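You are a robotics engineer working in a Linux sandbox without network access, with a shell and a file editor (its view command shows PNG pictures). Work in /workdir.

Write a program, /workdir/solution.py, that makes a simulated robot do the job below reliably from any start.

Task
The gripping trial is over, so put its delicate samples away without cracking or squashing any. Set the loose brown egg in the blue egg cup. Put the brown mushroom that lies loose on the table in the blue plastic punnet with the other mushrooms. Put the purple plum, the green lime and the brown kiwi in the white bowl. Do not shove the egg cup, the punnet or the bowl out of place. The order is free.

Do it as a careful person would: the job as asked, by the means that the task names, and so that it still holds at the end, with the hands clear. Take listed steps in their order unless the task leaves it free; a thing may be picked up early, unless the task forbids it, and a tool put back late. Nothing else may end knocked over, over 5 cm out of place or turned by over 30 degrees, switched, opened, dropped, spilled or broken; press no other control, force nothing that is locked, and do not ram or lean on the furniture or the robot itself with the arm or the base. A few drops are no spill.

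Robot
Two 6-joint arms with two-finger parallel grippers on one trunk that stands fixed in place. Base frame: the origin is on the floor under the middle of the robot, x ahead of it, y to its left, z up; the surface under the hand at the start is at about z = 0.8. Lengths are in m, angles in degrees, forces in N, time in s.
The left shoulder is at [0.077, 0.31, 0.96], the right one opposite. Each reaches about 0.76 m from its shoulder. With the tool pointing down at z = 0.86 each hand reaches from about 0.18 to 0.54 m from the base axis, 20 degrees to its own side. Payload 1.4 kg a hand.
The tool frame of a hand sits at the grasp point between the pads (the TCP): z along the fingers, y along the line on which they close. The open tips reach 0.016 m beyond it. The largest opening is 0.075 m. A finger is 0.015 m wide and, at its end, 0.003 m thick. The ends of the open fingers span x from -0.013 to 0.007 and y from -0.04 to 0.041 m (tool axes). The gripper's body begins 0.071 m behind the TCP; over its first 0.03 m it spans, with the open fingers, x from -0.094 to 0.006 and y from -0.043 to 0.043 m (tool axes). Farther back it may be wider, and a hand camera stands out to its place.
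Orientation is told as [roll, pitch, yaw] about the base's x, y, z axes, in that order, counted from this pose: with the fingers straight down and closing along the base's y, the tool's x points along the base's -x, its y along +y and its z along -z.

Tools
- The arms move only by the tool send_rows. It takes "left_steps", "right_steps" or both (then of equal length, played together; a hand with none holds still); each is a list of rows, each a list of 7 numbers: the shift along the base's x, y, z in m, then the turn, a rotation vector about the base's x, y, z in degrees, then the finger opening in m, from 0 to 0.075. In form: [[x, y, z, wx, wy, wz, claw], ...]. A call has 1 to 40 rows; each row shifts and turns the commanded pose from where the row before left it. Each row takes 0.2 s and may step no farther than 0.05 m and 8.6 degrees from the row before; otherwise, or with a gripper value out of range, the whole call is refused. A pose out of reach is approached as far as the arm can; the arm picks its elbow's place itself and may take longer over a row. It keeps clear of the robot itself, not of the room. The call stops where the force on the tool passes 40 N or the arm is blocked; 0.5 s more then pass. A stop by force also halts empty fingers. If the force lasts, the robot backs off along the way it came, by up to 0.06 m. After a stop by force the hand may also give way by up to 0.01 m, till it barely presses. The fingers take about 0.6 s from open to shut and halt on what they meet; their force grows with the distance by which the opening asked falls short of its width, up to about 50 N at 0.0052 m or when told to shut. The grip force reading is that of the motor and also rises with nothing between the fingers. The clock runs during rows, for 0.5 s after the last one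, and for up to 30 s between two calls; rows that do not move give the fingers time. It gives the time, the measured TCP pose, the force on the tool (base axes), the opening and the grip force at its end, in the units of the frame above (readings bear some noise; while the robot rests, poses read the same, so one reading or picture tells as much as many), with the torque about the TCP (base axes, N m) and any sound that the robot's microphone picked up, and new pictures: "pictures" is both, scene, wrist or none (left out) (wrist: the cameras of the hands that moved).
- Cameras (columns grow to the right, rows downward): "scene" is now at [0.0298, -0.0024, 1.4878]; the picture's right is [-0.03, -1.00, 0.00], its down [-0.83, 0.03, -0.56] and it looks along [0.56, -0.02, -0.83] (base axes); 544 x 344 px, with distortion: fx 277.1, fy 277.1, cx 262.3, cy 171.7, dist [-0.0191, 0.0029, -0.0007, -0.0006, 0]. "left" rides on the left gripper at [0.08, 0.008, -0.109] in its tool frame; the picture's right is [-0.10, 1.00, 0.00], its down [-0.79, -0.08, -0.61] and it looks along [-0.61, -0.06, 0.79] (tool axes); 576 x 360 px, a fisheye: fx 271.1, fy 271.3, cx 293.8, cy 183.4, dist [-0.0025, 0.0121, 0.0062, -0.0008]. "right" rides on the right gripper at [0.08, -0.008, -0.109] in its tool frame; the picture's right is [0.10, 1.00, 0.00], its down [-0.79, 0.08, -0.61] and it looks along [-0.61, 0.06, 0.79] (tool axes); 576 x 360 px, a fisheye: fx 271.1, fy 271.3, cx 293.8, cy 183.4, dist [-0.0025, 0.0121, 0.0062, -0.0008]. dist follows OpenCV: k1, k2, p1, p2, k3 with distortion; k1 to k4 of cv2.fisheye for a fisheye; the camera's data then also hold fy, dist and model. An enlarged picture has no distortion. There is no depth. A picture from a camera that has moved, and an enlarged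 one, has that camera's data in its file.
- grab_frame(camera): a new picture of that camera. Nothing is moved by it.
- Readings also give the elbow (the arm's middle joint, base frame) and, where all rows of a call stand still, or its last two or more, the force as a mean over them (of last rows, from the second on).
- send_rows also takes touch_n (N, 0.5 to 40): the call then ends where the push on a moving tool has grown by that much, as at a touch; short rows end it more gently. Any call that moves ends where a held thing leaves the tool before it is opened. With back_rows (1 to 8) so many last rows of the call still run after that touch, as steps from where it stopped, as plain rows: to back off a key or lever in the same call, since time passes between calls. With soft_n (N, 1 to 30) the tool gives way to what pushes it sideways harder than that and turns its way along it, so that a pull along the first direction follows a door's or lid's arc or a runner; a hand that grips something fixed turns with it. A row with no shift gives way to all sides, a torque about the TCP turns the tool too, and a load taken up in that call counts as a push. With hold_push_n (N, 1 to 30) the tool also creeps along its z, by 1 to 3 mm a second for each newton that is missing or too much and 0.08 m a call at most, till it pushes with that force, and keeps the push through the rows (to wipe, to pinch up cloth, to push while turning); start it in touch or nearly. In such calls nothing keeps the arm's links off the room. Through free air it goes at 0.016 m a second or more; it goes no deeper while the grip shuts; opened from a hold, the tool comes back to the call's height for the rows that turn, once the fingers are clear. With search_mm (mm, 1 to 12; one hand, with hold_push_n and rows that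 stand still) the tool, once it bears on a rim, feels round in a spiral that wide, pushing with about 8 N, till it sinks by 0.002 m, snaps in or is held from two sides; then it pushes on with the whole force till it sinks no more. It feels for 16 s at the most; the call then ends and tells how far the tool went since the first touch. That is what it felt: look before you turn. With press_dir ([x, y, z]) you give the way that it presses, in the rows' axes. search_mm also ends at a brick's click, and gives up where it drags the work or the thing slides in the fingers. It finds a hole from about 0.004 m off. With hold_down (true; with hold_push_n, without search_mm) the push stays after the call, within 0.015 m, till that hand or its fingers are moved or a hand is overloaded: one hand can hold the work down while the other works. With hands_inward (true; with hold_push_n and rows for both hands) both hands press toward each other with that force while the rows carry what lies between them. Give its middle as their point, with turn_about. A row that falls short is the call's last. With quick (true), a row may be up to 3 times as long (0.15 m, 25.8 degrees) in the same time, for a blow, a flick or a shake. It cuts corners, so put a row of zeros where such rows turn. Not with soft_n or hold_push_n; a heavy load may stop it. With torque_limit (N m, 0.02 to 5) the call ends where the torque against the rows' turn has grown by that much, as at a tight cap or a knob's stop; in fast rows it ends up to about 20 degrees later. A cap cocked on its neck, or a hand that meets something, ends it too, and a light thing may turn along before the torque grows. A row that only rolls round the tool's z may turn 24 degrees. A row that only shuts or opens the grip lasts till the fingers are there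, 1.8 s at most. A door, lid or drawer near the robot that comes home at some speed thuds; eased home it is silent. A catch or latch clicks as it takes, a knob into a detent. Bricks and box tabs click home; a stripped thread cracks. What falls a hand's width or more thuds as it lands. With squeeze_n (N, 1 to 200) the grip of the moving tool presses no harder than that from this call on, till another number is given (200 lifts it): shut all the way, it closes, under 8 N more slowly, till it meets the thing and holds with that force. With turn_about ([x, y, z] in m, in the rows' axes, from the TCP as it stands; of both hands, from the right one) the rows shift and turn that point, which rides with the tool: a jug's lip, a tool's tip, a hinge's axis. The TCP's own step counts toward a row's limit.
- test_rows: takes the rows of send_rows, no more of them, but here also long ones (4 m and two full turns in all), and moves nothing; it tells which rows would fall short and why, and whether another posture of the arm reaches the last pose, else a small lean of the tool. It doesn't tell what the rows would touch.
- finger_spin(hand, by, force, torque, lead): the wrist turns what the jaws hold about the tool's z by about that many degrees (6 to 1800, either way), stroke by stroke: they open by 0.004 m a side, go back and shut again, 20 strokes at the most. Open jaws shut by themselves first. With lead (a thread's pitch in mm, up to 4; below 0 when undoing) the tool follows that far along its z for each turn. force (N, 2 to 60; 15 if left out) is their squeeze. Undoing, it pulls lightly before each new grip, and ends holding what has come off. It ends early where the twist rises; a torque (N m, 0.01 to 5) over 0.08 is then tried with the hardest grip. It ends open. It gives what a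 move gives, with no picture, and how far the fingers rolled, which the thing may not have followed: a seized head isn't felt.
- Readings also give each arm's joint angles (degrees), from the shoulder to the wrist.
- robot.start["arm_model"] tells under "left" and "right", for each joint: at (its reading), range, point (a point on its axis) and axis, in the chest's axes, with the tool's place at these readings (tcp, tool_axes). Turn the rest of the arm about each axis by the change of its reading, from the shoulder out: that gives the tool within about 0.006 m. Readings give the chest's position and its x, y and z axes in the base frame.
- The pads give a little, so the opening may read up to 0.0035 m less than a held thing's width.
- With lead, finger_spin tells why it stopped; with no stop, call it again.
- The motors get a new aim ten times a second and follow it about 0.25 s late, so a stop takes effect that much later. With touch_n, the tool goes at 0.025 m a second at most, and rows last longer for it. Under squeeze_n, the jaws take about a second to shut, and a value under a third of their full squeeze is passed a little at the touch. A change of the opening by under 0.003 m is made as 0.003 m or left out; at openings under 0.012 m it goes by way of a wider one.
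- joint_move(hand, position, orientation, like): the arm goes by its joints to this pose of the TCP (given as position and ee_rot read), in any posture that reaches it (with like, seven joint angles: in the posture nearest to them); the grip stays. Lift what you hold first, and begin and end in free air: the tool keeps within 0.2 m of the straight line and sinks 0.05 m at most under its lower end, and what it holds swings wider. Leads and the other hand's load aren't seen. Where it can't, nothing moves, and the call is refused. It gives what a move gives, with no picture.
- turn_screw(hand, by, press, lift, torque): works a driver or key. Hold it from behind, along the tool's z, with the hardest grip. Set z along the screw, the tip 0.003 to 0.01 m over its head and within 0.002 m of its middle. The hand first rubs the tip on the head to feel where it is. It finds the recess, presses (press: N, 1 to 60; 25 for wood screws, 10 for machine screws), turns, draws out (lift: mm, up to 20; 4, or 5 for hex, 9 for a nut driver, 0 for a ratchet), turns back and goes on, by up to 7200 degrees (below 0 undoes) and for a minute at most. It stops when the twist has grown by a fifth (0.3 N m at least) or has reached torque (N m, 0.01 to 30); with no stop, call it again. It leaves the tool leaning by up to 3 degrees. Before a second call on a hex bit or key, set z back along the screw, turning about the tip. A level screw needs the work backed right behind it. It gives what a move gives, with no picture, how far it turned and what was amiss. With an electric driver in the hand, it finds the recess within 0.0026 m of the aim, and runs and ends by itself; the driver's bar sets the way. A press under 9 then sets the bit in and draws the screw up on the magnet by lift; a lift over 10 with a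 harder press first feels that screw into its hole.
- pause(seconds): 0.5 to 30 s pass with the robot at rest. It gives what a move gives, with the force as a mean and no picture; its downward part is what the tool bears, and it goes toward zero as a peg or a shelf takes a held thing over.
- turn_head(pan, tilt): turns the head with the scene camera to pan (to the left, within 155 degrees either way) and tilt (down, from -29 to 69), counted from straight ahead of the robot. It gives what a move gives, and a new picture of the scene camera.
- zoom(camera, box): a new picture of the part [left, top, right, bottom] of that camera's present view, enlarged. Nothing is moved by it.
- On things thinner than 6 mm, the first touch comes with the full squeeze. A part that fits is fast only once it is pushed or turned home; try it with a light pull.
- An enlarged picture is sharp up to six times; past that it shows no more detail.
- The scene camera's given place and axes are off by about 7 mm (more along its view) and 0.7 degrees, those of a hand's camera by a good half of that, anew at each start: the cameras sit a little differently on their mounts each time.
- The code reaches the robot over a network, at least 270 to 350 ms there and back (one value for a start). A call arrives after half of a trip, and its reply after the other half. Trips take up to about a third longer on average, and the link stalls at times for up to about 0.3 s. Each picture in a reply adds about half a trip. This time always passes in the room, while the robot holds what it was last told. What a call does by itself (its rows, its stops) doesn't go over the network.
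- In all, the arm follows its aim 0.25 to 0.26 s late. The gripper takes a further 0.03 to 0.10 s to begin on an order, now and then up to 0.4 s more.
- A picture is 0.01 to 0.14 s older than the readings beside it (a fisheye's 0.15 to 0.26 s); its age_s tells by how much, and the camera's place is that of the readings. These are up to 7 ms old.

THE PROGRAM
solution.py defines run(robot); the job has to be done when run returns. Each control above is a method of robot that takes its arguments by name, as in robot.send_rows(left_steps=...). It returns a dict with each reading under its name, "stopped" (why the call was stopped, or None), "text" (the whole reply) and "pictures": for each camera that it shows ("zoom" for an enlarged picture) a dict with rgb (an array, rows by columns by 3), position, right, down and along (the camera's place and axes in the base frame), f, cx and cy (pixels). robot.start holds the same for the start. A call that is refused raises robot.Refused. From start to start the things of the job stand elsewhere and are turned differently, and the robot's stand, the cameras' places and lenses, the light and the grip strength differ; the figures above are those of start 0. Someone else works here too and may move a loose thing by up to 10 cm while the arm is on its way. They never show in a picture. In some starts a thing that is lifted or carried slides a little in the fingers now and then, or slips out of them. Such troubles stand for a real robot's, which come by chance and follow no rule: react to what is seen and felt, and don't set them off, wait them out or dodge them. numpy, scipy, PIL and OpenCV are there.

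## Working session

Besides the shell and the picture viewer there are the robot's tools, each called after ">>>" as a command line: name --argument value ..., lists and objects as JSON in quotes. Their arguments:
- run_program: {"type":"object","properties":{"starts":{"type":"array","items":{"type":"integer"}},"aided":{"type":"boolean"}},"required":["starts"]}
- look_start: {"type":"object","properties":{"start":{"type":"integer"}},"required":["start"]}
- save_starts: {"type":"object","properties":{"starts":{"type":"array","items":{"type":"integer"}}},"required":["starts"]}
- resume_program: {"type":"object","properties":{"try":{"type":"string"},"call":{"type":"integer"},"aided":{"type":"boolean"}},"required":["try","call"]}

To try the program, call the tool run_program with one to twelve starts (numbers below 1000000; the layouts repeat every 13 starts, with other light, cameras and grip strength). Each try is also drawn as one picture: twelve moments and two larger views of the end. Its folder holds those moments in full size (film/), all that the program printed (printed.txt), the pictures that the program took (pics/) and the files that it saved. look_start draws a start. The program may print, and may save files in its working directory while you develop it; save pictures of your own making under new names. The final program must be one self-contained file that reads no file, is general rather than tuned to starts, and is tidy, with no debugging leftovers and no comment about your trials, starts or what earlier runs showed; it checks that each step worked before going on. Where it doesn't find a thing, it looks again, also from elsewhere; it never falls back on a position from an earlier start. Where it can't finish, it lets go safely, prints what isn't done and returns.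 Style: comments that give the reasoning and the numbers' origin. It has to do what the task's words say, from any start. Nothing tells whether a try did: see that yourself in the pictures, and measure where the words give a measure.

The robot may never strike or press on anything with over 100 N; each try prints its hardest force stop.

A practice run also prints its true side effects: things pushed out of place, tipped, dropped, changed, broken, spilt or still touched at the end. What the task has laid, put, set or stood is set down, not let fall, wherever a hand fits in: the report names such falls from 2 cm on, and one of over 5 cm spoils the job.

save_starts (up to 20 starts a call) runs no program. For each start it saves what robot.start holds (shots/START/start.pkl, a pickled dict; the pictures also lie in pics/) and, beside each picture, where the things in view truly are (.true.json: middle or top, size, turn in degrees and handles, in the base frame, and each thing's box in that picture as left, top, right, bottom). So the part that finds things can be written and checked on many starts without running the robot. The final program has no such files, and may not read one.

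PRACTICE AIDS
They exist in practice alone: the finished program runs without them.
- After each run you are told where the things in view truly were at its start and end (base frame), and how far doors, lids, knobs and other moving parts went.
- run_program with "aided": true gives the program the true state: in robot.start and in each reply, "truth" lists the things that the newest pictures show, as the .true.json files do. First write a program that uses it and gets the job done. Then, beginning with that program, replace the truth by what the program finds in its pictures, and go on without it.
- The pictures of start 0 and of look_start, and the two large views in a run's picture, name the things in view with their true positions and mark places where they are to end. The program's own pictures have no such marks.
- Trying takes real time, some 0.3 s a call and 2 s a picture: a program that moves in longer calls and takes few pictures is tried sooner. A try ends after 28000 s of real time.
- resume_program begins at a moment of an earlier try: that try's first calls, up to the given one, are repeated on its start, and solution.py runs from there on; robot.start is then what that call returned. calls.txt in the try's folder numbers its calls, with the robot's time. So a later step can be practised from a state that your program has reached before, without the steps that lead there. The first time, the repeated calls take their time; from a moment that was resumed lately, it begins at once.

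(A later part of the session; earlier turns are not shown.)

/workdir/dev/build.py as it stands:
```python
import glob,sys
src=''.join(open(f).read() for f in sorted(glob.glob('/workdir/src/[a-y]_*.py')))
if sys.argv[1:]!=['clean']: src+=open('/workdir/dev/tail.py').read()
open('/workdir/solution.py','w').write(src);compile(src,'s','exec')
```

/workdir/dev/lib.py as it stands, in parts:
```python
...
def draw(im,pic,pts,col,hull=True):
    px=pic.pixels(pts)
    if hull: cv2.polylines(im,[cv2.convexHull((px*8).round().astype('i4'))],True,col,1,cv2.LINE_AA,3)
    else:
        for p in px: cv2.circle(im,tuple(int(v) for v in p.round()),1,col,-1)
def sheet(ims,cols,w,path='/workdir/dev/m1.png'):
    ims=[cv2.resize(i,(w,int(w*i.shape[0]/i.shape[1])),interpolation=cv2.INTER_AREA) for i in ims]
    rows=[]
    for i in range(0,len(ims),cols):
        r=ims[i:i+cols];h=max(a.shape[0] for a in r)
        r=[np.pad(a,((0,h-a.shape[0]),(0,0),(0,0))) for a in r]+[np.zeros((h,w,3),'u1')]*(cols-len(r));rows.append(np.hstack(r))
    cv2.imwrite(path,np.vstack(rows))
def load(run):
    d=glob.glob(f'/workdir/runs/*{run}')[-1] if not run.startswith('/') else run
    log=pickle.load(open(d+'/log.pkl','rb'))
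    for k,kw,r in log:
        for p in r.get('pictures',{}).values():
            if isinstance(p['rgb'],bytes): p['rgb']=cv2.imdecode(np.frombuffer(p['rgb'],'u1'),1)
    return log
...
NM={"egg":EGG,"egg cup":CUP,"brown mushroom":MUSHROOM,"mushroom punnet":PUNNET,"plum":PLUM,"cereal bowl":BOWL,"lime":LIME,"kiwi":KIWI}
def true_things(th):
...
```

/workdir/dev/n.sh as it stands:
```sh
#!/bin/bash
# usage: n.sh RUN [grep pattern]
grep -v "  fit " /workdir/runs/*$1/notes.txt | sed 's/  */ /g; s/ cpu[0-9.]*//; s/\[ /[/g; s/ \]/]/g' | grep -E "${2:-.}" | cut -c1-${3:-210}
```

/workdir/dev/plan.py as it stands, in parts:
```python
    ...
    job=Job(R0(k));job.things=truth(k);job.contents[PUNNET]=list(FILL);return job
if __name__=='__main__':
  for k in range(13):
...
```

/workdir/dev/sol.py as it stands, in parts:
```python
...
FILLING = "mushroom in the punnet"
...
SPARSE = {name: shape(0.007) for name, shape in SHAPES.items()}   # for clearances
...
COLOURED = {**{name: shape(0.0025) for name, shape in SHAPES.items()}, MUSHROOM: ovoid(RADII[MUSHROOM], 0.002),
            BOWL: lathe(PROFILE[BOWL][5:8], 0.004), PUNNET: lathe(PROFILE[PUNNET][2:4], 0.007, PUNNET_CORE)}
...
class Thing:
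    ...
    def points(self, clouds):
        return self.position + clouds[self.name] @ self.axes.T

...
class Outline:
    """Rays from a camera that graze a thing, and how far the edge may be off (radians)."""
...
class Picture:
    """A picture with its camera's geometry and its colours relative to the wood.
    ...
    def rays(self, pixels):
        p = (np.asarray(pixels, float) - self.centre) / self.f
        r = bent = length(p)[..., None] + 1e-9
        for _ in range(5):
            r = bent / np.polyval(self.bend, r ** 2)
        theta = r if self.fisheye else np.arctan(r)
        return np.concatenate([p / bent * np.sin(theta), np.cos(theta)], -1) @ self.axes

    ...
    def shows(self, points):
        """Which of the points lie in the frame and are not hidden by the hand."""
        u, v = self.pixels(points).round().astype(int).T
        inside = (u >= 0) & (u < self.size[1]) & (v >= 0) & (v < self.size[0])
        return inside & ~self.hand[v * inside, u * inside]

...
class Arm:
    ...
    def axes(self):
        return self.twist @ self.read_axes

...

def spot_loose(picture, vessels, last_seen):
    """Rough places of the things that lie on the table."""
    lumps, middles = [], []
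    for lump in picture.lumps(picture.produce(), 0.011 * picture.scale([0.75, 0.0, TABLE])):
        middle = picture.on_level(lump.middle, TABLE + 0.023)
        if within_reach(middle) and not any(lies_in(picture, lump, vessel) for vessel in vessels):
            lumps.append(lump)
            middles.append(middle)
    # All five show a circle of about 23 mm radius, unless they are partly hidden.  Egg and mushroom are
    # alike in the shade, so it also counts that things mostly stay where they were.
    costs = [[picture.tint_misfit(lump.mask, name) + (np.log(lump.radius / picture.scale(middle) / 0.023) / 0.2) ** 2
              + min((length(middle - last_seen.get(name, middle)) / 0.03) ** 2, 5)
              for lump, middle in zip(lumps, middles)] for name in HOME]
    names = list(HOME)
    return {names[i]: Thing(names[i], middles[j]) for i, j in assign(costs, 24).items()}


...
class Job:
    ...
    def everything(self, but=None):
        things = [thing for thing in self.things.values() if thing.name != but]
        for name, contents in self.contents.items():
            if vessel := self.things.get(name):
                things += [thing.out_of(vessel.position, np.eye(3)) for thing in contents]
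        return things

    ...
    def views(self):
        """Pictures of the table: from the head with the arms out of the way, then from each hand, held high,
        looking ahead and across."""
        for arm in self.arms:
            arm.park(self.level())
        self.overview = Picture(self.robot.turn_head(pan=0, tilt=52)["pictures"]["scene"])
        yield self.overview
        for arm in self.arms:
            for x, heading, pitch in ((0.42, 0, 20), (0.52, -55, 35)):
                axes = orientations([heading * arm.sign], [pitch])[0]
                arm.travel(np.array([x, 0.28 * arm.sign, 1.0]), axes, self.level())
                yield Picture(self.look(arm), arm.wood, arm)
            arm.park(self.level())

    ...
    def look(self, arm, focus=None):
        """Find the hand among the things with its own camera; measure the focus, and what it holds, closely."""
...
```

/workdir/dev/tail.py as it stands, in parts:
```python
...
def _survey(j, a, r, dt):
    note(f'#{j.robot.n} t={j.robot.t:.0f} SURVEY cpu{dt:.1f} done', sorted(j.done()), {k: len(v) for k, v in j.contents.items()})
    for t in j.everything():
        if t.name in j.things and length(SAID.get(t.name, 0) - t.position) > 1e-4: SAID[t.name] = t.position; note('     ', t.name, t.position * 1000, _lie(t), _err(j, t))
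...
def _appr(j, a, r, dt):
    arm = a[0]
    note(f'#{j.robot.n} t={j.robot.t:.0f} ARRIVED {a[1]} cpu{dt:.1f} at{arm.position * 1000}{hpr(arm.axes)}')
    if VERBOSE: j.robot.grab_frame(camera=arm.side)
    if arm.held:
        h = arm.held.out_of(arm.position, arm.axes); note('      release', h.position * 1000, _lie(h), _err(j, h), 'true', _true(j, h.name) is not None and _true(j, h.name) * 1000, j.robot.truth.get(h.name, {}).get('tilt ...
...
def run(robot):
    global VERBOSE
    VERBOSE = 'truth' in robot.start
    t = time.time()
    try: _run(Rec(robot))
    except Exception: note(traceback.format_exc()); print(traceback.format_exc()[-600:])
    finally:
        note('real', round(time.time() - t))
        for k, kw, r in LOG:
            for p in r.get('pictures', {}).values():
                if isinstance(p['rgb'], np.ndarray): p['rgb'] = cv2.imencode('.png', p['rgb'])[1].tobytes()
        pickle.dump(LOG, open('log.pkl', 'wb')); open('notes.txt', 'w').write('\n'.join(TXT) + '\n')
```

>>> run_program --starts '[2,4,7,8,9,10,11,12]' --aided true

```text
start 2: the program ran to its end; ended at 550 s after 296 calls; force stops 0; side effects: brown mushroom was let fall 2 cm into its place; picture: runs/011_start2/film.png
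truly, at the start (base frame, m): egg middle [0.507, 0.402, 0.819], turned -163.0 degrees; egg cup middle [0.618, 0.268, 0.831], turned 53.0 degrees; brown mushroom middle [0.421, 0.125, 0.819], turned -179.0 degrees; mushroom punnet middle [0.624, 0.12, 0.825], turned -90.0 degrees; plum middle [0.577, -0.343, 0.827]; cereal bowl middle [0.632, -0.064, 0.834], turned 2.0 degrees; lime middle [0.662, -0.272, 0.824]; kiwi middle [0.505, 0.064, 0.823]; small brown mushroom middle [0.599, 0.059, 0.821], turned -50.0 degrees
truly, at the end (base frame, m): egg middle [0.618, 0.268, 0.859], turned -89.0 degrees; egg cup middle [0.618, 0.268, 0.831], turned 53.0 degrees; brown mushroom middle [0.599, 0.138, 0.823], turned -155.0 degrees; mushroom punnet middle [0.624, 0.12, 0.825], turned -90.0 degrees; plum middle [0.513, -0.062, 0.842]; cereal bowl middle [0.546, -0.07, 0.834], turned 0.0 degrees; lime middle [0.56, -0.035, 0.847]; kiwi middle [0.564, -0.088, 0.836]; small brown mushroom middle [0.602, 0.183, 0.82], turned 109.0 degrees; white mushroom middle [0.644, 0.155, 0.819], turned 10.0 degrees; small brown mushroom middle [0.629, 0.095, 0.82], turned 42.0 degrees; small brown mushroom middle [0.599, 0.059, 0.821], turned -50.0 degrees; white mushroom middle [0.666, 0.09, 0.818], turned -132.0 degrees; force gauge middle [0.561, -0.88, 1.042], slid to -0.0 (shut 0.0, open 0.065)
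truly, parts that move: force gauge slides from 0 (shut) to 65 (open) mm: -0 at the start, -0 to -0 on the way, -0 at the end; gauge power key slides from 0 (shut) to 2 (open) mm: -0 at the start, -0 to -0 on the way, -0 at the end; gauge zero key slides from 0 (shut) to 2 (open) mm: -0 at the start, -0 to -0 on the way, -0 at the end; left soft finger upper link turns from 0 (shut) to 40 (open) degrees: -0.1 at the start, -0.1 to -0.1 on the way, -0.1 at the end; left soft finger tip turns from 0 (shut) to 40 (open) degrees: -0 at the start, -0 to -0 on the way, -0 at the end; left soft finger lower link turns from 0 (shut) to 40 (open) degrees: -0.1 at the start, -0.1 to -0.1 on the way, -0.1 at the end; left soft finger root turns from 0 (shut) to 40 (open) degrees: -0.2 at the start, -0.2 to -0.2 on the way, -0.2 at the end; right soft finger tip turns from 0 (shut) to 40 (open) degrees: -0 at the start, -0 to -0 on the way, -0 at the end
the bowl is not where it was; looking again
neither hand has a clear way to the lime; looking again
the plum is not where it was; looking again
the plum is not where it was; looking again
neither hand has a clear way to the lime; looking again
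neither hand has a clear way to the lime; looking again
neither hand has a clear way to the kiwi; looking again
neither hand has a clear way to the kiwi; looking again
neither hand has a clear way to the plum; looking again
neither hand has a clear way to the plum; looking again
neither hand has a clear way to the mushroom; looking again
neither hand has a clear way to the mushroom; looking again
neither hand has a clear way to the kiwi; looking again
neither hand has a clear way to the kiwi; looking again
the lime is not where it was; looking again
neither hand has a clear way to the lime; looking again
neither hand has a clear way to the plum; looking again
neither hand has a clear way to the plum; looking again
neither hand has a clear way to the mushroom; looking again
neither hand has a clear way to the mushroom; looking again
NOT DONE: the kiwi is not in the bowl
NOT DONE: the lime is not in the bowl
NOT DONE: the plum is not in the bowl
NOT DONE: the mushroom is not in the punnet
the egg is in the egg cup

start 4: the program ran to its end; ended at 273 s after 150 calls; force stops 0; side effects: none; picture: runs/011_start4/film.png
truly, at the start (base frame, m): egg middle [0.412, 0.438, 0.819], turned -73.0 degrees; egg cup middle [0.432, 0.351, 0.831], turned -112.0 degrees; brown mushroom middle [0.435, 0.277, 0.819], turned -5.0 degrees; mushroom punnet middle [0.54, 0.153, 0.825], turned -90.0 degrees; plum middle [0.505, -0.223, 0.827]; cereal bowl middle [0.53, -0.09, 0.834], turned 90.0 degrees; lime middle [0.468, -0.334, 0.824]; kiwi middle [0.395, 0.055, 0.823]; small brown mushroom middle [0.518, 0.216, 0.82], turned 109.0 degrees; white mushroom middle [0.56, 0.188, 0.819], turned 10.0 degrees; small brown mushroom middle [0.545, 0.128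, 0.82], turned 42.0 degrees; small brown mushroom middle [0.515, 0.092, 0.821], turned -50.0 degrees; white mushroom middle [0.582, 0.123, 0.818], turned -132.0 degrees
truly, at the end (base frame, m): egg middle [0.435, 0.346, 0.868], turned -28.0 degrees; egg cup middle [0.436, 0.346, 0.831], turned -111.0 degrees; brown mushroom middle [0.503, 0.157, 0.823], turned 46.0 degrees; mushroom punnet middle [0.54, 0.153, 0.825], turned -90.0 degrees; plum middle [0.559, -0.116, 0.856]; cereal bowl middle [0.53, -0.09, 0.834], turned 90.0 degrees; lime middle [0.506, -0.119, 0.855]; kiwi middle [0.54, -0.076, 0.833]; force gauge middle [0.511, -0.88, 1.042], slid to -0.0 (shut 0.0, open 0.065)
truly, parts that move: left soft finger upper link turns from 0 (shut) to 40 (open) degrees: -0.1 at the start, -0.1 to -0.1 on the way, -0.1 at the end; left soft finger tip turns from 0 (shut) to 40 (open) degrees: -0 at the start, -0 to -0 on the way, -0 at the end; left soft finger lower link turns from 0 (shut) to 40 (open) degrees: -0.1 at the start, -0.1 to -0.1 on the way, -0.1 at the end; left soft finger root turns from 0 (shut) to 40 (open) degrees: -0.2 at the start, -0.2 to -0.2 on the way, -0.2 at the end; force gauge slides from 0 (shut) to 65 (open) mm: -0 at the start, -0 to -0 on the way, -0 at the end
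neither hand has a clear way to the plum; looking again
the kiwi is in the bowl
the lime is in the bowl
the plum is in the bowl
the mushroom is in the punnet
the egg is in the egg cup

start 7: the program ran to its end; ended at 275 s after 157 calls; force stops 0; side effects: plum was let fall 2 cm into its place; picture: runs/011_start7/film.png
truly, at the start (base frame, m): egg middle [0.492, 0.46, 0.82], turned -160.0 degrees; egg cup middle [0.627, 0.36, 0.831], turned 133.0 degrees; brown mushroom middle [0.502, 0.121, 0.819], turned -30.0 degrees; mushroom punnet middle [0.64, 0.159, 0.825], turned -90.0 degrees; plum middle [0.604, -0.227, 0.827]; cereal bowl middle [0.642, -0.065, 0.834], turned -1.0 degrees; lime middle [0.506, -0.142, 0.824]; kiwi middle [0.5, -0.037, 0.823]; small brown mushroom middle [0.618, 0.222, 0.82], turned 109.0 degrees; white mushroom middle [0.66, 0.194, 0.819], turned 10.0 degrees; small brown mushroom middle [0.615, 0.098, 0.821], turned -50.0 degrees; small brown mushroom middle [0.645, 0.134, 0.82], turned 42.0 degrees; white mushroom middle [0.682, 0.129, 0.818], turned -132.0 degrees
truly, at the end (base frame, m): egg middle [0.627, 0.36, 0.861], turned -82.0 degrees; egg cup middle [0.627, 0.36, 0.831], turned 132.0 degrees; brown mushroom middle [0.62, 0.169, 0.824], turned -12.0 degrees; mushroom punnet middle [0.64, 0.159, 0.825], turned -90.0 degrees; plum middle [0.637, -0.102, 0.849]; cereal bowl middle [0.642, -0.065, 0.834], turned -1.0 degrees; lime middle [0.606, -0.06, 0.849]; kiwi middle [0.659, -0.055, 0.834]; force gauge middle [0.611, -0.88, 1.042], slid to -0.0 (shut 0.0, open 0.065)
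truly, parts that move: force gauge slides from 0 (shut) to 65 (open) mm: -0 at the start, -0 to -0 on the way, -0 at the end
the mushroom is not where it was; looking again
the kiwi is in the bowl
the lime is in the bowl
the plum is in the bowl
the mushroom is in the punnet
the egg is in the egg cup

start 8: the program ran to its end; ended at 332 s after 192 calls; force stops 0; side effects: none; picture: runs/011_start8/film.png
truly, at the start (base frame, m): egg middle [0.485, 0.422, 0.82], turned -110.0 degrees; egg cup middle [0.639, 0.302, 0.831], turned -56.0 degrees; brown mushroom middle [0.423, 0.129, 0.819], turned 17.0 degrees; mushroom punnet middle [0.59, 0.162, 0.825], turned -90.0 degrees; plum middle [0.635, -0.335, 0.827]; cereal bowl middle [0.558, -0.155, 0.834], turned 15.0 degrees; lime middle [0.476, -0.36, 0.824]; kiwi middle [0.439, 0.015, 0.823]; small brown mushroom middle [0.568, 0.225, 0.82], turned 109.0 degrees; small brown mushroom middle [0.565, 0.101, 0.821], turned -50.0 degrees
truly, at the end (base frame, m): egg middle [0.638, 0.304, 0.871], turned 56.0 degrees; egg cup middle [0.639, 0.302, 0.831], turned -56.0 degrees; brown mushroom middle [0.563, 0.171, 0.823], turned 44.0 degrees; mushroom punnet middle [0.59, 0.162, 0.825], turned -90.0 degrees; plum middle [0.572, -0.194, 0.857]; cereal bowl middle [0.558, -0.155, 0.834], turned 15.0 degrees; lime middle [0.527, -0.172, 0.852]; kiwi middle [0.574, -0.148, 0.834]; force gauge middle [0.561, -0.88, 1.042], slid to -0.0 (shut 0.0, open 0.065)
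truly, parts that move: left soft finger upper link turns from 0 (shut) to 40 (open) degrees: -0.1 at the start, -0.1 to -0.1 on the way, -0.1 at the end; left soft finger tip turns from 0 (shut) to 40 (open) degrees: -0 at the start, -0 to -0 on the way, -0 at the end; left soft finger lower link turns from 0 (shut) to 40 (open) degrees: -0.1 at the start, -0.1 to -0.1 on the way, -0.1 at the end; left soft finger root turns from 0 (shut) to 40 (open) degrees: -0.2 at the start, -0.2 to -0.2 on the way, -0.2 at the end; air pump switch slides from 0 (shut) to 16 (open) mm: 0 at the start, 0 to 0 on the way, 0 at the end; right soft finger tip turns from 0 (shut) to 40 (open) degrees: -0 at the start, -0 to -0 on the way, -0 at the end; right soft finger upper link turns from 0 (shut) to 40 (open) degrees: -0.1 at the start, -0.1 to -0.1 on the way, -0.1 at the end; right soft finger lower link turns from 0 (shut) to 40 (open) degrees: -0.1 at the start, -0.1 to -0.1 on the way, -0.1 at the end
neither hand has a clear way to the plum; looking again
neither hand has a clear way to the kiwi; looking again
the punnet is not where it was; looking again
neither hand has a clear way to the lime; looking again
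neither hand has a clear way to the kiwi; looking again
neither hand has a clear way to the plum; looking again
neither hand has a clear way to the plum; looking again
neither hand has a clear way to the kiwi; looking again
neither hand has a clear way to the lime; looking again
neither hand has a clear way to the lime; looking again
neither hand has a clear way to the egg; looking again
neither hand has a clear way to the egg; looking again
neither hand has a clear way to the plum; looking again
neither hand has a clear way to the plum; looking again
neither hand has a clear way to the egg; looking again
neither hand has a clear way to the kiwi; looking again
neither hand has a clear way to the egg; looking again
the kiwi is in the bowl
the lime is in the bowl
NOT DONE: the plum is not in the bowl
the mushroom is in the punnet
NOT DONE: the egg is not in the egg cup

start 9: the program ran to its end; ended at 286 s after 147 calls; force stops 0; side effects: plum was let fall 2 cm into its place; picture: runs/011_start9/film.png
truly, at the start (base frame, m): egg middle [0.462, 0.287, 0.819], turned -23.0 degrees; egg cup middle [0.417, 0.415, 0.831], turned -15.0 degrees; brown mushroom middle [0.386, 0.092, 0.819], turned -98.0 degrees; mushroom punnet middle [0.505, 0.169, 0.825], turned -90.0 degrees; plum middle [0.497, -0.268, 0.827]; cereal bowl middle [0.495, -0.06, 0.834], turned -90.0 degrees; lime middle [0.373, -0.223, 0.824]; kiwi middle [0.367, 0.011, 0.823]; small brown mushroom middle [0.483, 0.232, 0.82], turned 110.0 degrees; small brown mushroom middle [0.48, 0.108, 0.821], turned -50.0 degrees; white mushroom middle [0.525, 0.204, 0.819], turned 11.0 degrees; left soft finger upper link middle [0.705, -0.603, 0.885], turned to -0.1 degrees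 (shut 0.0, open 40.0); left soft finger lower link middle [0.705, -0.603, 0.862], turned to -0.1 degrees (shut 0.0, open 40.0); left soft finger tip middle [0.705, -0.604, 0.908], turned to -0.0 degrees (shut 0.0, open 40.0); left soft finger root middle [0.705, -0.603, 0.839], turned to -0.2 degrees (shut 0.0, open 40.0); small foam sheet middle [0.825, -0.304, 0.802], turned -90.0 degrees
truly, at the end (base frame, m): egg middle [0.417, 0.414, 0.86], turned -26.0 degrees; egg cup middle [0.417, 0.415, 0.831], turned -15.0 degrees; brown mushroom middle [0.471, 0.178, 0.823], turned -83.0 degrees; mushroom punnet middle [0.505, 0.169, 0.825], turned -90.0 degrees; plum middle [0.476, -0.091, 0.85]; cereal bowl middle [0.495, -0.06, 0.834], turned -90.0 degrees; lime middle [0.466, -0.043, 0.848]; kiwi middle [0.518, -0.065, 0.836]; force gauge middle [0.511, -0.83, 1.042], slid to -0.0 (shut 0.0, open 0.065)
truly, parts that move: left soft finger upper link turns from 0 (shut) to 40 (open) degrees: -0.1 at the start, -0.1 to -0.1 on the way, -0.1 at the end; left soft finger lower link turns from 0 (shut) to 40 (open) degrees: -0.1 at the start, -0.1 to -0.1 on the way, -0.1 at the end; left soft finger tip turns from 0 (shut) to 40 (open) degrees: -0 at the start, -0 to -0 on the way, -0 at the end; left soft finger root turns from 0 (shut) to 40 (open) degrees: -0.2 at the start, -0.2 to -0.2 on the way, -0.2 at the end; force gauge slides from 0 (shut) to 65 (open) mm: -0 at the start, -0 to -0 on the way, -0 at the end; gauge power key slides from 0 (shut) to 2 (open) mm: -0 at the start, -0 to -0 on the way, -0 at the end; gauge zero key slides from 0 (shut) to 2 (open) mm: -0 at the start, -0 to -0 on the way, -0 at the end
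the egg is not where it was; looking again
the kiwi is in the bowl
the lime is in the bowl
the plum is in the bowl
the mushroom is in the punnet
the egg is in the egg cup

start 10: the program ran to its end; ended at 243 s after 144 calls; force stops 0; side effects: brown mushroom was let fall 2 cm into its place; picture: runs/011_start10/film.png
truly, at the start (base frame, m): egg middle [0.522, 0.222, 0.819], turned 10.0 degrees; egg cup middle [0.644, 0.322, 0.831], turned -142.0 degrees; brown mushroom middle [0.531, 0.016, 0.819], turned 12.0 degrees; mushroom punnet middle [0.683, 0.07, 0.825], turned -90.0 degrees; plum middle [0.658, -0.352, 0.827]; cereal bowl middle [0.672, -0.148, 0.834], turned -166.0 degrees; lime middle [0.477, -0.215, 0.824]; kiwi middle [0.515, -0.067, 0.823]; small brown mushroom middle [0.661, 0.133, 0.82], turned 109.0 degrees; white mushroom middle [0.703, 0.105, 0.819], turned 10.0 degrees; small brown mushroom middle [0.688, 0.045, 0.82], turned 42.0 degrees; small brown mushroom middle [0.658, 0.009, 0.821], turned -50.0 degrees; white mushroom middle [0.725, 0.04, 0.818], turned -132.0 degrees
truly, at the end (base frame, m): egg middle [0.644, 0.322, 0.861], turned -27.0 degrees; egg cup middle [0.644, 0.322, 0.831], turned -142.0 degrees; brown mushroom middle [0.656, 0.079, 0.823], turned 35.0 degrees; mushroom punnet middle [0.683, 0.07, 0.825], turned -90.0 degrees; plum middle [0.648, -0.119, 0.851]; cereal bowl middle [0.672, -0.148, 0.834], turned -166.0 degrees; lime middle [0.644, -0.167, 0.848]; kiwi middle [0.694, -0.144, 0.835]
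truly, parts that move: left soft finger upper link turns from 0 (shut) to 40 (open) degrees: -0.1 at the start, -0.1 to -0.1 on the way, -0.1 at the end; left soft finger tip turns from 0 (shut) to 40 (open) degrees: -0 at the start, -0 to -0 on the way, -0 at the end; left soft finger lower link turns from 0 (shut) to 40 (open) degrees: -0.1 at the start, -0.1 to -0.1 on the way, -0.1 at the end; left soft finger root turns from 0 (shut) to 40 (open) degrees: -0.2 at the start, -0.2 to -0.2 on the way, -0.2 at the end
the kiwi is in the bowl
the lime is in the bowl
the plum is in the bowl
the mushroom is in the punnet
the egg is in the egg cup

start 11: the program ran to its end; ended at 217 s after 123 calls; force stops 0; side effects: none; picture: runs/011_start11/film.png
truly, at the start (base frame, m): egg middle [0.613, 0.182, 0.825], turned -68.0 degrees; egg cup middle [0.6, 0.29, 0.831], turned 50.0 degrees; brown mushroom middle [0.474, 0.111, 0.819], turned -130.0 degrees; mushroom punnet middle [0.588, 0.069, 0.825], turned -90.0 degrees; plum middle [0.561, -0.411, 0.827]; cereal bowl middle [0.578, -0.16, 0.834], turned -90.0 degrees; lime middle [0.456, -0.344, 0.824]; kiwi middle [0.448, -0.156, 0.823]; small brown mushroom middle [0.566, 0.132, 0.82], turned 109.0 degrees; white mushroom middle [0.608, 0.104, 0.819], turned 10.0 degrees; small brown mushroom middle [0.593, 0.045, 0.82], turned 43.0 degrees; small brown mushroom middle [0.562, 0.008, 0.821], turned -50.0 degrees; white mushroom middle [0.63, 0.039, 0.818], turned -133.0 degrees
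truly, at the end (base frame, m): egg middle [0.613, 0.182, 0.825], turned -68.0 degrees; egg cup middle [0.6, 0.29, 0.831], turned 50.0 degrees; brown mushroom middle [0.566, 0.075, 0.823], turned -120.0 degrees; mushroom punnet middle [0.588, 0.069, 0.825], turned -90.0 degrees; plum middle [0.59, -0.2, 0.855]; cereal bowl middle [0.578, -0.16, 0.834], turned -90.0 degrees; lime middle [0.541, -0.154, 0.853]; kiwi middle [0.596, -0.151, 0.835]; force gauge middle [0.511, -0.93, 1.042], slid to -0.0 (shut 0.0, open 0.065)
truly, parts that move: force gauge slides from 0 (shut) to 65 (open) mm: -0 at the start, -0 to -0 on the way, -0 at the end; left soft finger upper link turns from 0 (shut) to 40 (open) degrees: -0.1 at the start, -0.1 to -0.1 on the way, -0.1 at the end; left soft finger tip turns from 0 (shut) to 40 (open) degrees: -0 at the start, -0 to -0 on the way, -0 at the end; left soft finger lower link turns from 0 (shut) to 40 (open) degrees: -0.1 at the start, -0.1 to -0.1 on the way, -0.1 at the end; left soft finger root turns from 0 (shut) to 40 (open) degrees: -0.2 at the start, -0.2 to -0.2 on the way, -0.2 at the end; air pump switch slides from 0 (shut) to 16 (open) mm: 0 at the start, 0 to 0 on the way, 0 at the end; right soft finger tip turns from 0 (shut) to 40 (open) degrees: -0 at the start, -0 to -0 on the way, -0 at the end; right soft finger upper link turns from 0 (shut) to 40 (open) degrees: -0.1 at the start, -0.1 to -0.1 on the way, -0.1 at the end
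neither hand has a clear way to the egg; looking again
neither hand has a clear way to the egg; looking again
neither hand has a clear way to the egg; looking again
neither hand has a clear way to the egg; looking again
neither hand has a clear way to the egg; looking again
neither hand has a clear way to the egg; looking again
the kiwi is in the bowl
the lime is in the bowl
the plum is in the bowl
the mushroom is in the punnet
NOT DONE: the egg is not in the egg cup

start 12: the program ran to its end; ended at 313 s after 172 calls; force stops 0; side effects: none; picture: runs/011_start12/film.png
truly, at the start (base frame, m): egg middle [0.512, 0.29, 0.819], turned -53.0 degrees; egg cup middle [0.592, 0.368, 0.831], turned 10.0 degrees; brown mushroom middle [0.376, 0.091, 0.819], turned 5.0 degrees; mushroom punnet middle [0.593, 0.07, 0.825], turned -90.0 degrees; plum middle [0.624, -0.33, 0.827]; cereal bowl middle [0.6, -0.124, 0.834], turned 2.0 degrees; lime middle [0.462, -0.33, 0.824]; kiwi middle [0.459, 0.047, 0.823]; small brown mushroom middle [0.568, 0.009, 0.821], turned -50.0 degrees; small brown mushroom middle [0.598, 0.045, 0.82], turned 42.0 degrees; white mushroom middle [0.635, 0.04, 0.818], turned -132.0 degrees
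truly, at the end (base frame, m): egg middle [0.512, 0.29, 0.819], turned -53.0 degrees; egg cup middle [0.592, 0.368, 0.831], turned 10.0 degrees; brown mushroom middle [0.567, 0.081, 0.823], turned 32.0 degrees; mushroom punnet middle [0.593, 0.07, 0.825], turned -90.0 degrees; plum middle [0.618, -0.161, 0.861]; cereal bowl middle [0.6, -0.124, 0.834], turned 2.0 degrees; lime middle [0.57, -0.144, 0.854]; kiwi middle [0.615, -0.115, 0.833]; force gauge middle [0.511, -0.93, 1.042], slid to -0.0 (shut 0.0, open 0.065)
truly, parts that move: gauge power key slides from 0 (shut) to 2 (open) mm: -0 at the start, -0 to -0 on the way, -0 at the end; force gauge slides from 0 (shut) to 65 (open) mm: -0 at the start, -0 to -0 on the way, -0 at the end; left soft finger tip turns from 0 (shut) to 40 (open) degrees: -0 at the start, -0 to -0 on the way, -0 at the end; left soft finger upper link turns from 0 (shut) to 40 (open) degrees: -0.1 at the start, -0.1 to -0.1 on the way, -0.1 at the end; left soft finger lower link turns from 0 (shut) to 40 (open) degrees: -0.1 at the start, -0.1 to -0.1 on the way, -0.1 at the end; left soft finger root turns from 0 (shut) to 40 (open) degrees: -0.2 at the start, -0.2 to -0.2 on the way, -0.2 at the end; air pump switch slides from 0 (shut) to 16 (open) mm: 0 at the start, 0 to 0 on the way, 0 at the end
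neither hand has a clear way to the plum; looking again
the egg is not where it was; looking again
the egg is not where it was; looking again
the egg is not where it was; looking again
neither hand has a clear way to the plum; looking again
neither hand has a clear way to the plum; looking again
the egg is not where it was; looking again
the egg is not where it was; looking again
neither hand has a clear way to the plum; looking again
neither hand has a clear way to the plum; looking again
the egg is not where it was; looking again
the egg is not where it was; looking again
the kiwi is in the bowl
the lime is in the bowl
NOT DONE: the plum is not in the bowl
the mushroom is in the punnet
NOT DONE: the egg is not in the egg cup
```

```bash
cd /workdir; dev/n.sh 011_start2 "SURVEY|^ (egg|mush|plum|lime|kiwi|bowl|punnet)|! move|vacancy" 130 | sed "s/{.*//" | head -60; echo; dev/n.sh 011_start4 "SURVEY|^ (plum)|! move|vacancy" 130 | sed "s/{.*//"; echo;  dev/n.sh 011_start12 "^ (plum|egg )|! move|vacancy" 130
```

```text
#16 t=11 SURVEY done [] 
 punnet [620. 135. 800.] h0/d-0 err[-4. 15. 0.]
 bowl [632.8 -48.8 800.] h0/d-0 err[0.8 15.2 -0.]
 egg cup [614.2 283.7 800.] h0/d-0 err[-3.8 15.7 0.]
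 kiwi [501.8 78.1 822.5] h-16/d-3 err[-3.2 14.1 -0.5]
 lime [661.9 -256.5 822.9] h106/d-2 err[-0.1 15.5 -1.1]
 plum [579.2 -330.3 823.7] h155/d5 err[2.2 12.7 -3.3]
 mushroom [415.8 137.8 826.] h0/d-7 err[-5.2 12.8 -0.]
 egg [500.9 415.1 820.4] h108/d16 err[-6.1 13.1 1.4]
 vacancy hand bowl 0.22
 vacancy head bowl 0.69
 ! move the bowl is not where it was
#25 t=37 SURVEY done [] 
 bowl [545.3 -56.4 800.] h0/d-0 err[-0.7 13.6 0.]
#50 t=87 SURVEY done ['kiwi'] 
#75 t=137 SURVEY done ['kiwi', 'lime'] 
 vacancy head bowl 0.11
 vacancy head bowl 0.15
 vacancy head bowl 0.1
 vacancy head bowl 0.15
#103 t=181 SURVEY done ['kiwi'] 
 bowl [288.9 -270.5 800.] h0/d-0 err[-257.1 -200.5 0.]
 lime [561.4 -19.4 822.9] h141/d-0 err[13.4 13.6 -21.1]
 plum [531.3 -60. 823.7] h85/d-0 err[24.3 8. -31.3]
 ! move neither hand has a clear way to the lime
#105 t=184 SURVEY done ['kiwi'] 
 lime [561.8 -19. 822.8] h140/d-1 err[13.8 14. -21.2]
 ! move the plum is not where it was
#112 t=203 SURVEY done ['kiwi'] 
 vacancy hand lime 0.18
#137 t=247 SURVEY done ['kiwi', 'mushroom'] 
 lime [561.5 -19.3 822.9] h140/d-0 err[13.5 13.7 -21.1]
#168 t=305 SURVEY done ['egg', 'kiwi'] 
 punnet [619.9 135.8 800.1] h1/d-0 err[-4.1 15.8 0.1]
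 egg cup [613.4 282.9 800.] h0/d-0 err[-4.6 14.9 -0.]
 mushroom [544.6 -64.4 823.] h0/d-0 err[-54.4 -202.4 -7.]
 plum [548.6 -123.9 823.4] h54/d1 err[41.6 -55.9 -31.6]
 vacancy hand plum 0.29
 vacancy head plum 0.35
 vacancy head plum 0.41
 vacancy hand plum 0.41
 vacancy head plum 0.4
 vacancy head plum 0.41
 ! move the plum is not where it was
#186 t=339 SURVEY done ['egg', 'kiwi'] 
 punnet [619.8 135.9 800.1] h2/d-0 err[-4.2 15.9 0.1]
 egg cup [613.8 283. 800.] h0/d-0 err[-4.2 15. -0.]
 lime [574.7 -22.3 822.9] h134/d0 err[14.7 12.7 -24.1]
 mushroom [548.2 -58.8 823.] h0/d-0 err[-50.8 -196.8 -7.]
 plum [559.6 -113.6 823.6] h34/d0 err[46.6 -51.6 -18.4]
 ! move neither hand has a clear way to the lime
#191 t=351 SURVEY done ['egg', 'kiwi'] 
 punnet [619.8 135.7 800.1] h2/d-0 err[-4.2 15.7 0.1]
 egg cup [614. 283. 800.] h0/d-0 err[-4. 15. -0.]
 ! move neither hand has a clear way to the lime
#199 t=364 SURVEY done ['egg'] 
 punnet [618.5 137.6 800.] h1/d-0 err[-5.5 17.6 0.]
 egg cup [613.8 283.4 800.] h0/d-0 err[-4.2 15.4 -0.]
 kiwi [585. -95.7 822.8] h122/d-0 err[21. -7.7 -13.2]
 lime [576.6 -20.2 822.9] h149/d-0 err[16.6 14.8 -24.1]

#16 t=12 SURVEY done [] 
 plum [505.3 -227.9 827.5] h-66/d80 err[0.3 -4.9 0.5]
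#41 t=68 SURVEY done ['kiwi'] 
#67 t=112 SURVEY done ['kiwi', 'lime'] 
#91 t=161 SURVEY done ['kiwi', 'lime', 'plum'] 
#117 t=212 SURVEY done ['kiwi', 'lime', 'mushroom'] 
 plum [598.9 -147.3 823.7] h98/d1 err[39.9 -31.3 -32.3]
 ! move neither hand has a clear way to the plum
#119 t=216 SURVEY done ['kiwi', 'lime', 'mushroom'] 
 plum [589.4 -131.8 823.7] h126/d0 err[30.4 -15.8 -32.3]
#150 t=271 SURVEY done ['egg', 'kiwi', 'lime', 'mushroom', 'plum'] 

 egg cup [597.4 376.2 800.] h0/d-0 err[5.4 8.2 0.]
 plum [631.2 -327.3 823.7] h131/d1 err[7.2 2.7 -3.3]
 egg [516.1 295.9 820.4] h-138/d8 err[4.1 5.9 1.4]
 vacancy head bowl 0.13
 vacancy head bowl 0.11
 vacancy head bowl 0.13
 plum [680.6 -172.1 823.] h0/d-0 err[62.6 -11.1 -38.]
 ! move neither hand has a clear way to the plum
 plum [674.9 -179.7 823.] h0/d-0 err[56.9 -18.7 -38.]
 vacancy head bowl 0.22
 vacancy head bowl 0.21
 vacancy hand egg 0.72
 ! move the egg is not where it was
 plum [680.6 -172.1 823.] h0/d-0 err[62.6 -11.1 -38.]
 vacancy head bowl 0.21
 vacancy head bowl 0.23
 vacancy head bowl 0.22
 vacancy head bowl 0.23
 ! move the egg is not where it was
 ! move the egg is not where it was
 ! move neither hand has a clear way to the plum
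 plum [680.6 -176.2 823.] h0/d-0 err[62.6 -15.2 -38.]
 ! move neither hand has a clear way to the plum
 ! move the egg is not where it was
 plum [663.7 -186.5 823.] h0/d-0 err[45.7 -25.5 -38.]
 ! move the egg is not where it was
 plum [680.6 -172.1 823.] h0/d-0 err[62.6 -11.1 -38.]
 ! move neither hand has a clear way to the plum
 plum [680.6 -176.2 823.] h0/d-0 err[62.6 -15.2 -38.]
 ! move neither hand has a clear way to the plum
 ! move the egg is not where it was
 plum [680.6 -172.1 823.] h0/d-0 err[62.6 -11.1 -38.]
 ! move the egg is not where it was
```

```bash
cd /workdir; dev/n.sh 011_start12 "look left egg|! look the egg|cost left egg" | head -8; dev/n.sh 011_start8 "^ (plum|egg|kiwi|lime|bowl|punnet)|release|SURVEY|TOOK egg|look left egg" 190 | sed "s/{.*//" | tail -n +12 | head -40; dev/n.sh 011_start4 "release|egg" | tail -9
```

```text
 ! look the egg is not where it was
 cost left egg 10.0
 ! look the egg is not where it was
 cost left egg 10.9
 ! look the egg is not where it was
 cost left egg 11.0
 ! look the egg is not where it was
 cost left egg 11.0
 release [539.3 -180.8 861.4] h31/d-15 err[14.3 -8.8 -13.6] true [525. -172. 875.] None
#67 t=116 SURVEY done ['kiwi', 'lime'] 
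 release [601.1 -193.1 871.9] h-43/d-15 err[10.1 -9.1 1.9] true [591. -184. 870.] None
#91 t=158 SURVEY done ['kiwi', 'lime'] 
 bowl [570.4 -161.2 800.] h0/d-0 err[12.4 -6.2 0.]
 plum [632.3 -229. 823.] h0/d-0 err[60.3 -35. -34.]
#95 t=162 SURVEY done [] 
 bowl [296.5 -286.2 800.] h0/d-0 err[-261.5 -131.2 0.]
 kiwi [596.4 -155.3 822.5] h5/d-2 err[22.4 -7.3 -11.5]
 lime [583. -187.6 823.] h0/d-0 err[56. -15.6 -29.]
#98 t=165 SURVEY done ['kiwi', 'lime'] 
 bowl [570.4 -161.3 800.] h0/d-0 err[12.4 -6.3 0.]
 release [575.4 166. 831.8] h27/d-14 err[15.4 -4. -7.2] true [560. 170. 839.] 9
#123 t=215 SURVEY done ['kiwi', 'lime', 'mushroom'] 
#130 t=230 SURVEY done ['kiwi', 'lime', 'mushroom'] 
#134 t=237 look left egg at[476.7 452.2 912.9][139. -34. -1.] shift[3.8 0. -0.5] twist[1.8 -5. 2.8] h161/d5 err[9.6 -2.2 0.4]
#138 t=242 look left egg at[490.1 422.7 859.9][140. -35. 0.] shift[5.4 -1.3 -0.1] twist[1.8 -4.9 2.9] h161/d7 err[6.6 0.5 0.4]
#142 TOOK egg opening 0.0445 held [3.2 0. 5.9]
#146 t=267 look left egg cup at[607.7 308.1 936.9][-0. 57. -3.] shift[0.1 0.7 -0.4] twist[-1.3 -0.9 2.1] h0/d-0 err[15.4 0.8 -0.] held[0.2 -0.1 7.4] err[2.8 -2.3 3.6]
#149 t=271 look left egg cup at[650.5 305.1 900.1][-0. 62. -1.] shift[1.5 2.6 -1.6] twist[-1.9 -1.1 2.] h0/d-0 err[14.7 0.2 0.] held[-0.2 0.7 7.5] err[3.2 0.7 2.8]
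 release [657.1 302.3 876.5] h88/d-77 err[3.1 0.3 2.5] true [654. 302. 874.] 21
#162 t=289 SURVEY done ['mushroom'] 
 bowl [765.7 -626.7 800.] h0/d-0 err[207.7 -471.7 0.]
 egg cup [650. 305. 800.] h0/d-0 err[11. 3. 0.]
 kiwi [596.5 -155.3 822.5] h5/d-1 err[22.5 -7.3 -11.5]
 egg [701.1 342.6 820.5] h127/d9 err[63.1 38.6 -50.5]
#164 t=294 SURVEY done ['mushroom'] 
 bowl [296.8 -288.6 800.] h0/d-0 err[-261.2 -133.6 0.]
#167 t=296 SURVEY done ['kiwi', 'lime', 'mushroom'] 
 bowl [570.4 -161.2 800.] h0/d-0 err[12.4 -6.2 0.]
#168 t=300 SURVEY done ['kiwi', 'lime', 'mushroom'] 
#170 t=301 SURVEY done ['mushroom'] 
 bowl [765.6 -626.6 800.] h0/d-0 err[207.6 -471.6 0.]
#172 t=304 SURVEY done ['mushroom'] 
 kiwi [596.3 -155.3 822.5] h5/d-2 err[22.3 -7.3 -11.5]
#174 t=306 SURVEY done ['mushroom'] 
 kiwi [596.6 -155.3 822.5] h5/d-1 err[22.6 -7.3 -11.5]
#177 t=309 SURVEY done ['kiwi', 'lime', 'mushroom'] 
 bowl [570.4 -161.2 800.] h0/d-0 err[12.4 -6.2 0.]
#178 t=313 SURVEY done ['kiwi', 'lime', 'mushroom'] 
#128 t=231 ARRIVED egg at[409.5 428.6 821.1][5. 45. -0.]
#131 TOOK egg opening 0.0409 held [-6.2 0. 5.8]
#135 t=250 look left egg cup at[423.6 372.8 930.][113. -50. 2.] shift[4.2 -8.1 -2.8] twist[0.9 2.3 -0.6] h0/d-0 err[6. -8.7 -0.1] held[-6.3 -0.7 5.8] err[6.1 -6.5 4.5]
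#138 t=253 look left egg cup at[437.7 343.9 901.2][116. -54. 0.] shift[4.4 -7.3 -3.1] twist[0.5 2.2 -0.5] h0/d-0 err[6.1 -8.8 -0.1] held[-6.2 -0.5 2.8] err[4.5 -5.7 5.5]
#142 t=259 ARRIVED egg cup at[439.1 341.7 879.7][118. -62. 0.]
 release [439.3 342.3 872.9] h-120/d-88 err[4.3 -3.7 4.9] true [435. 346. 868.] 8
#150 inspect egg cup head 1 egg[0. 0. 59.4]err[1. 0. -8.6]
#150 t=271 SURVEY done ['egg', 'kiwi', 'lime', 'mushroom', 'plum'] {'punnet': 6, 'bowl': 3, 'egg cup': 1}
 egg cup [442.6 337.5 800.] h0/d-0 err[6.6 -8.5 0.]
```

```bash
cd /workdir/dev; cat >> tail.py <<'EOF'
        pickle.dump(STATES, open('states.pkl', 'wb'))
STATES = {}
def _plain(t): return t and (t.name, t.position, t.axes, [(o.origin, o.rays, o.blur) for o in t.outlines])
def _snap(name):
    f = getattr(Job, name)
    def g(j, *a):
        STATES[j.robot.n + 1] = dict(call=name, side=a and a[0].side, focus=(a[1:] or [None])[0], things=[_plain(t) for t in j.things.values()],
            contents={k: [_plain(t) for t in v] for k, v in j.contents.items()}, handled=set(j.handled), last_seen=dict(j.last_seen), truth=dict(j.robot.truth),
            arms={m.side: {**{k: v for k, v in vars(m).items() if k not in ('robot', 'kinematics')}, 'held': _plain(m.held)} for m in j.arms})
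        return f(j, *a)
    setattr(Job, name, g)
_snap('look'); _snap('survey')
EOF
python build.py; cp ../solution.py /tmp/sol011.py
cat > replay.py <<'EOF'
import sys,os,pickle,glob,cv2,numpy as np,importlib.util,shutil
spec=importlib.util.spec_from_file_location('S',sys.argv[1]);S=importlib.util.module_from_spec(spec);sys.modules['S']=S;spec.loader.exec_module(S)
d=glob.glob(f'/workdir/runs/*{sys.argv[2]}')[-1];log=pickle.load(open(d+'/log.pkl','rb'))
for k,kw,r in log:
    for p in r.get('pictures',{}).values():
        if isinstance(p['rgb'],bytes): p['rgb']=cv2.imdecode(np.frombuffer(p['rgb'],'u1'),1)
class R:
    start=log[0][2];n=0
    class Refused(Exception): pass
    def __getattr__(s,k):
        def call(**kw):
            s.n+=1;assert log[s.n][0]==k,(s.n,k,log[s.n][0]);return log[s.n][2]
        return call
os.makedirs('/tmp/rp'+sys.argv[2],exist_ok=True);os.chdir('/tmp/rp'+sys.argv[2]);S.run(R());shutil.copy('states.pkl',d)
EOF
cat > st.py <<'EOF'
"""restore(run, n) -> job at the look/survey that begins with call n"""
from lib import *
import sol
_L={}
def thing(p): return p and Thing(p[0],p[1].copy(),p[2].copy(),tuple(Outline(*o) for o in p[3]))
class Replay:
    def __init__(s,log): s.log,s.start,s.n=log,log[0][2],0
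    def grab_frame(s,camera):
        s.n=next(i for i in range(s.n0,len(s.log)) if s.log[i][0]=='grab_frame' and s.log[i][1]['camera']==camera);return s.log[s.n][2]
    def zoom(s,camera,box):
        if s.log[s.n+1][0]=='zoom': s.n+=1;return s.log[s.n][2]
        return {'pictures':{'zoom':s.log[s.n0][2]['pictures'][camera]}}
def get(run):
    if run not in _L:
        _L.clear();log=load(run);_L[run]=log,pickle.load(open(glob.glob(f'/workdir/runs/*{run}')[-1]+'/states.pkl','rb')),Job(Replay(log))
    return _L[run]
def restore(run,n):
    log,S,job=get(run);s=S[n];job.robot.n0=job.robot.n=n
    job.things={p[0]:thing(p) for p in s['things']};job.contents={k:[thing(p) for p in v] for k,v in s['contents'].items()}
    job.handled,job.last_seen=set(s['handled']),dict(s['last_seen']);job.astray=[]
    for a in job.arms: vars(a).update(s['arms'][a.side]);a.held=thing(a.held)
    o=[r for k,kw,r in log[:n] if k=='turn_head']
    if o: job.overview=Picture(o[-1]['pictures']['scene'])
    T={}
    for k,kw,r in log[:n+1]: T.update({NM[t['name']]:t for t in r.get('truth') or [] if t['name'] in NM and t['centre'][0]<.95})
    job.truth=true_things(T.values());job.raw=T
    return job,{a.side:a for a in job.arms}.get(s['side'] or 0),s['focus']
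def looks(run): return [(n,s['focus'],s['arms'][s['side']]['held'] and s['arms'][s['side']]['held'][0]) for n,s in get(run)[1].items() if s['call']=='look']
SHOW={}
_fh=Job.fit_hand
def fh(s,arm,o,f=None):
    SHOW.update({m:(v.rays@arm.axes) for m,v in o.items()}) if 'first' in SHOW else SHOW.update(first=None);return _fh(s,arm,o,f)
Job.fit_hand=fh
def show(run,n,zoomed=True):
    job,arm,focus=restore(run,n);log=get(run)[0];SHOW.clear();msg=''
    try: job.look(arm,focus)
    except Setback as e: msg=str(e)
    ims=[]
    for m in [n]+[n+1]*(zoomed and log[n+1][0]=='zoom'):
        d=list(log[m][2]['pictures'].values())[0];p=Picture(d,arm.wood,arm);im=d['rgb'][...,::-1].copy()
        for t in job.everything()+[p.held]*bool(p.held):
            if p.shows(t.points(SPARSE)).any() and t.name!=FILLING: draw(im,p,t.points(COLOURED),(0,255,0))
        for o in SHOW.values():
            if o is not None: draw(im,p,p.origin+o@arm.axes.T,(0,0,255),False)
        cv2.putText(im,f'{run} {m} {msg}',(5,20),0,.6,(0,255,0),2);ims.append(im)
    return ims
if __name__=='__main__':
    ims=[]
    for a in sys.argv[1:]:
        run,ns=a.split(':')
        for n in ns.split(','): ims+=show(run,int(n))
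    sheet(ims,2,600)
EOF
for s in 2 4 7 8 9 10 11 12; do echo 011_start$s; done | xargs -P2 -I{} sh -c 'python replay.py /tmp/sol011.py {} | tail -1'; python -c "
from st import *
print(looks('011_start8')[-6:]);print(looks('011_start12')[-9:])"
```

```text
NOT DONE: the egg is not in the egg cup


[(115, 'punnet', 'mushroom'), (125, 'egg', None), (132, 'egg', None), (136, 'egg', None), (145, 'egg cup', 'egg'), (148, 'egg cup', 'egg')]
[(18, 'kiwi', None), (22, 'kiwi', None), (30, 'bowl', 'kiwi'), (37, 'bowl', None), (44, 'lime', None), (48, 'lime', None), (56, 'bowl', 'lime')]
```

```bash
cd /workdir/dev; tail -5 /tmp/rp011_start12/notes.txt | cut -c1-200; diff <(sed 's/ cpu[0-9.]*//' /tmp/rp011_start12/notes.txt) <(sed 's/ cpu[0-9.]*//' ../runs/011_start12/notes.txt) | head -8 | cut -c1-220; python st.py 011_start8:145,148
```

```text
    s.n+=1;assert log[s.n][0]==k,(s.n,k,log[s.n][0]);return log[s.n][2]
                  ^^^^^^^^^^^^^^
AssertionError: (58, 'send_rows', 'zoom')

real 8
15,27c15,27
<         fit punne:41/0.2/1 bowl:55/0.5/1 egg c:55/0.7/1 kiwi:68/0.3/0 mushr:80/0.3/2 egg:80/0.4/2
< #20 t=26 look right kiwi at[462.2  30.3 903.4][70. 30.  0.] shift[ 5.2  1.5 -0.6] twist[ 0.1  0.4 -0.3] h69/d-4 err[ 4.   5.9 -0.6]
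<         fit punne:26/0.2/1 egg c:26/0.4/2 kiwi:61/0.3/0 mushr:80/0.3/0 egg:80/0.3/1
< #24 t=29 look right kiwi at[460.9  49.1 863.6][70. 30.  0.] shift[ 5.   2.2 -0.4] twist[-0.1  0.6 -0. ] h70/d-4 err[ 4.3  6.1 -0.5]
< #25 t=33 ARRIVED kiwi at[460.4  47.2 827.2][70. 30.  0.]
< #28 TOOK kiwi opening 0.0493 held [-4.4  0.   5.4]
<         fit punne:41/0.2/1 bowl:52/0.2/1 egg c:56/0.7/1 egg:78/0.4/0
```

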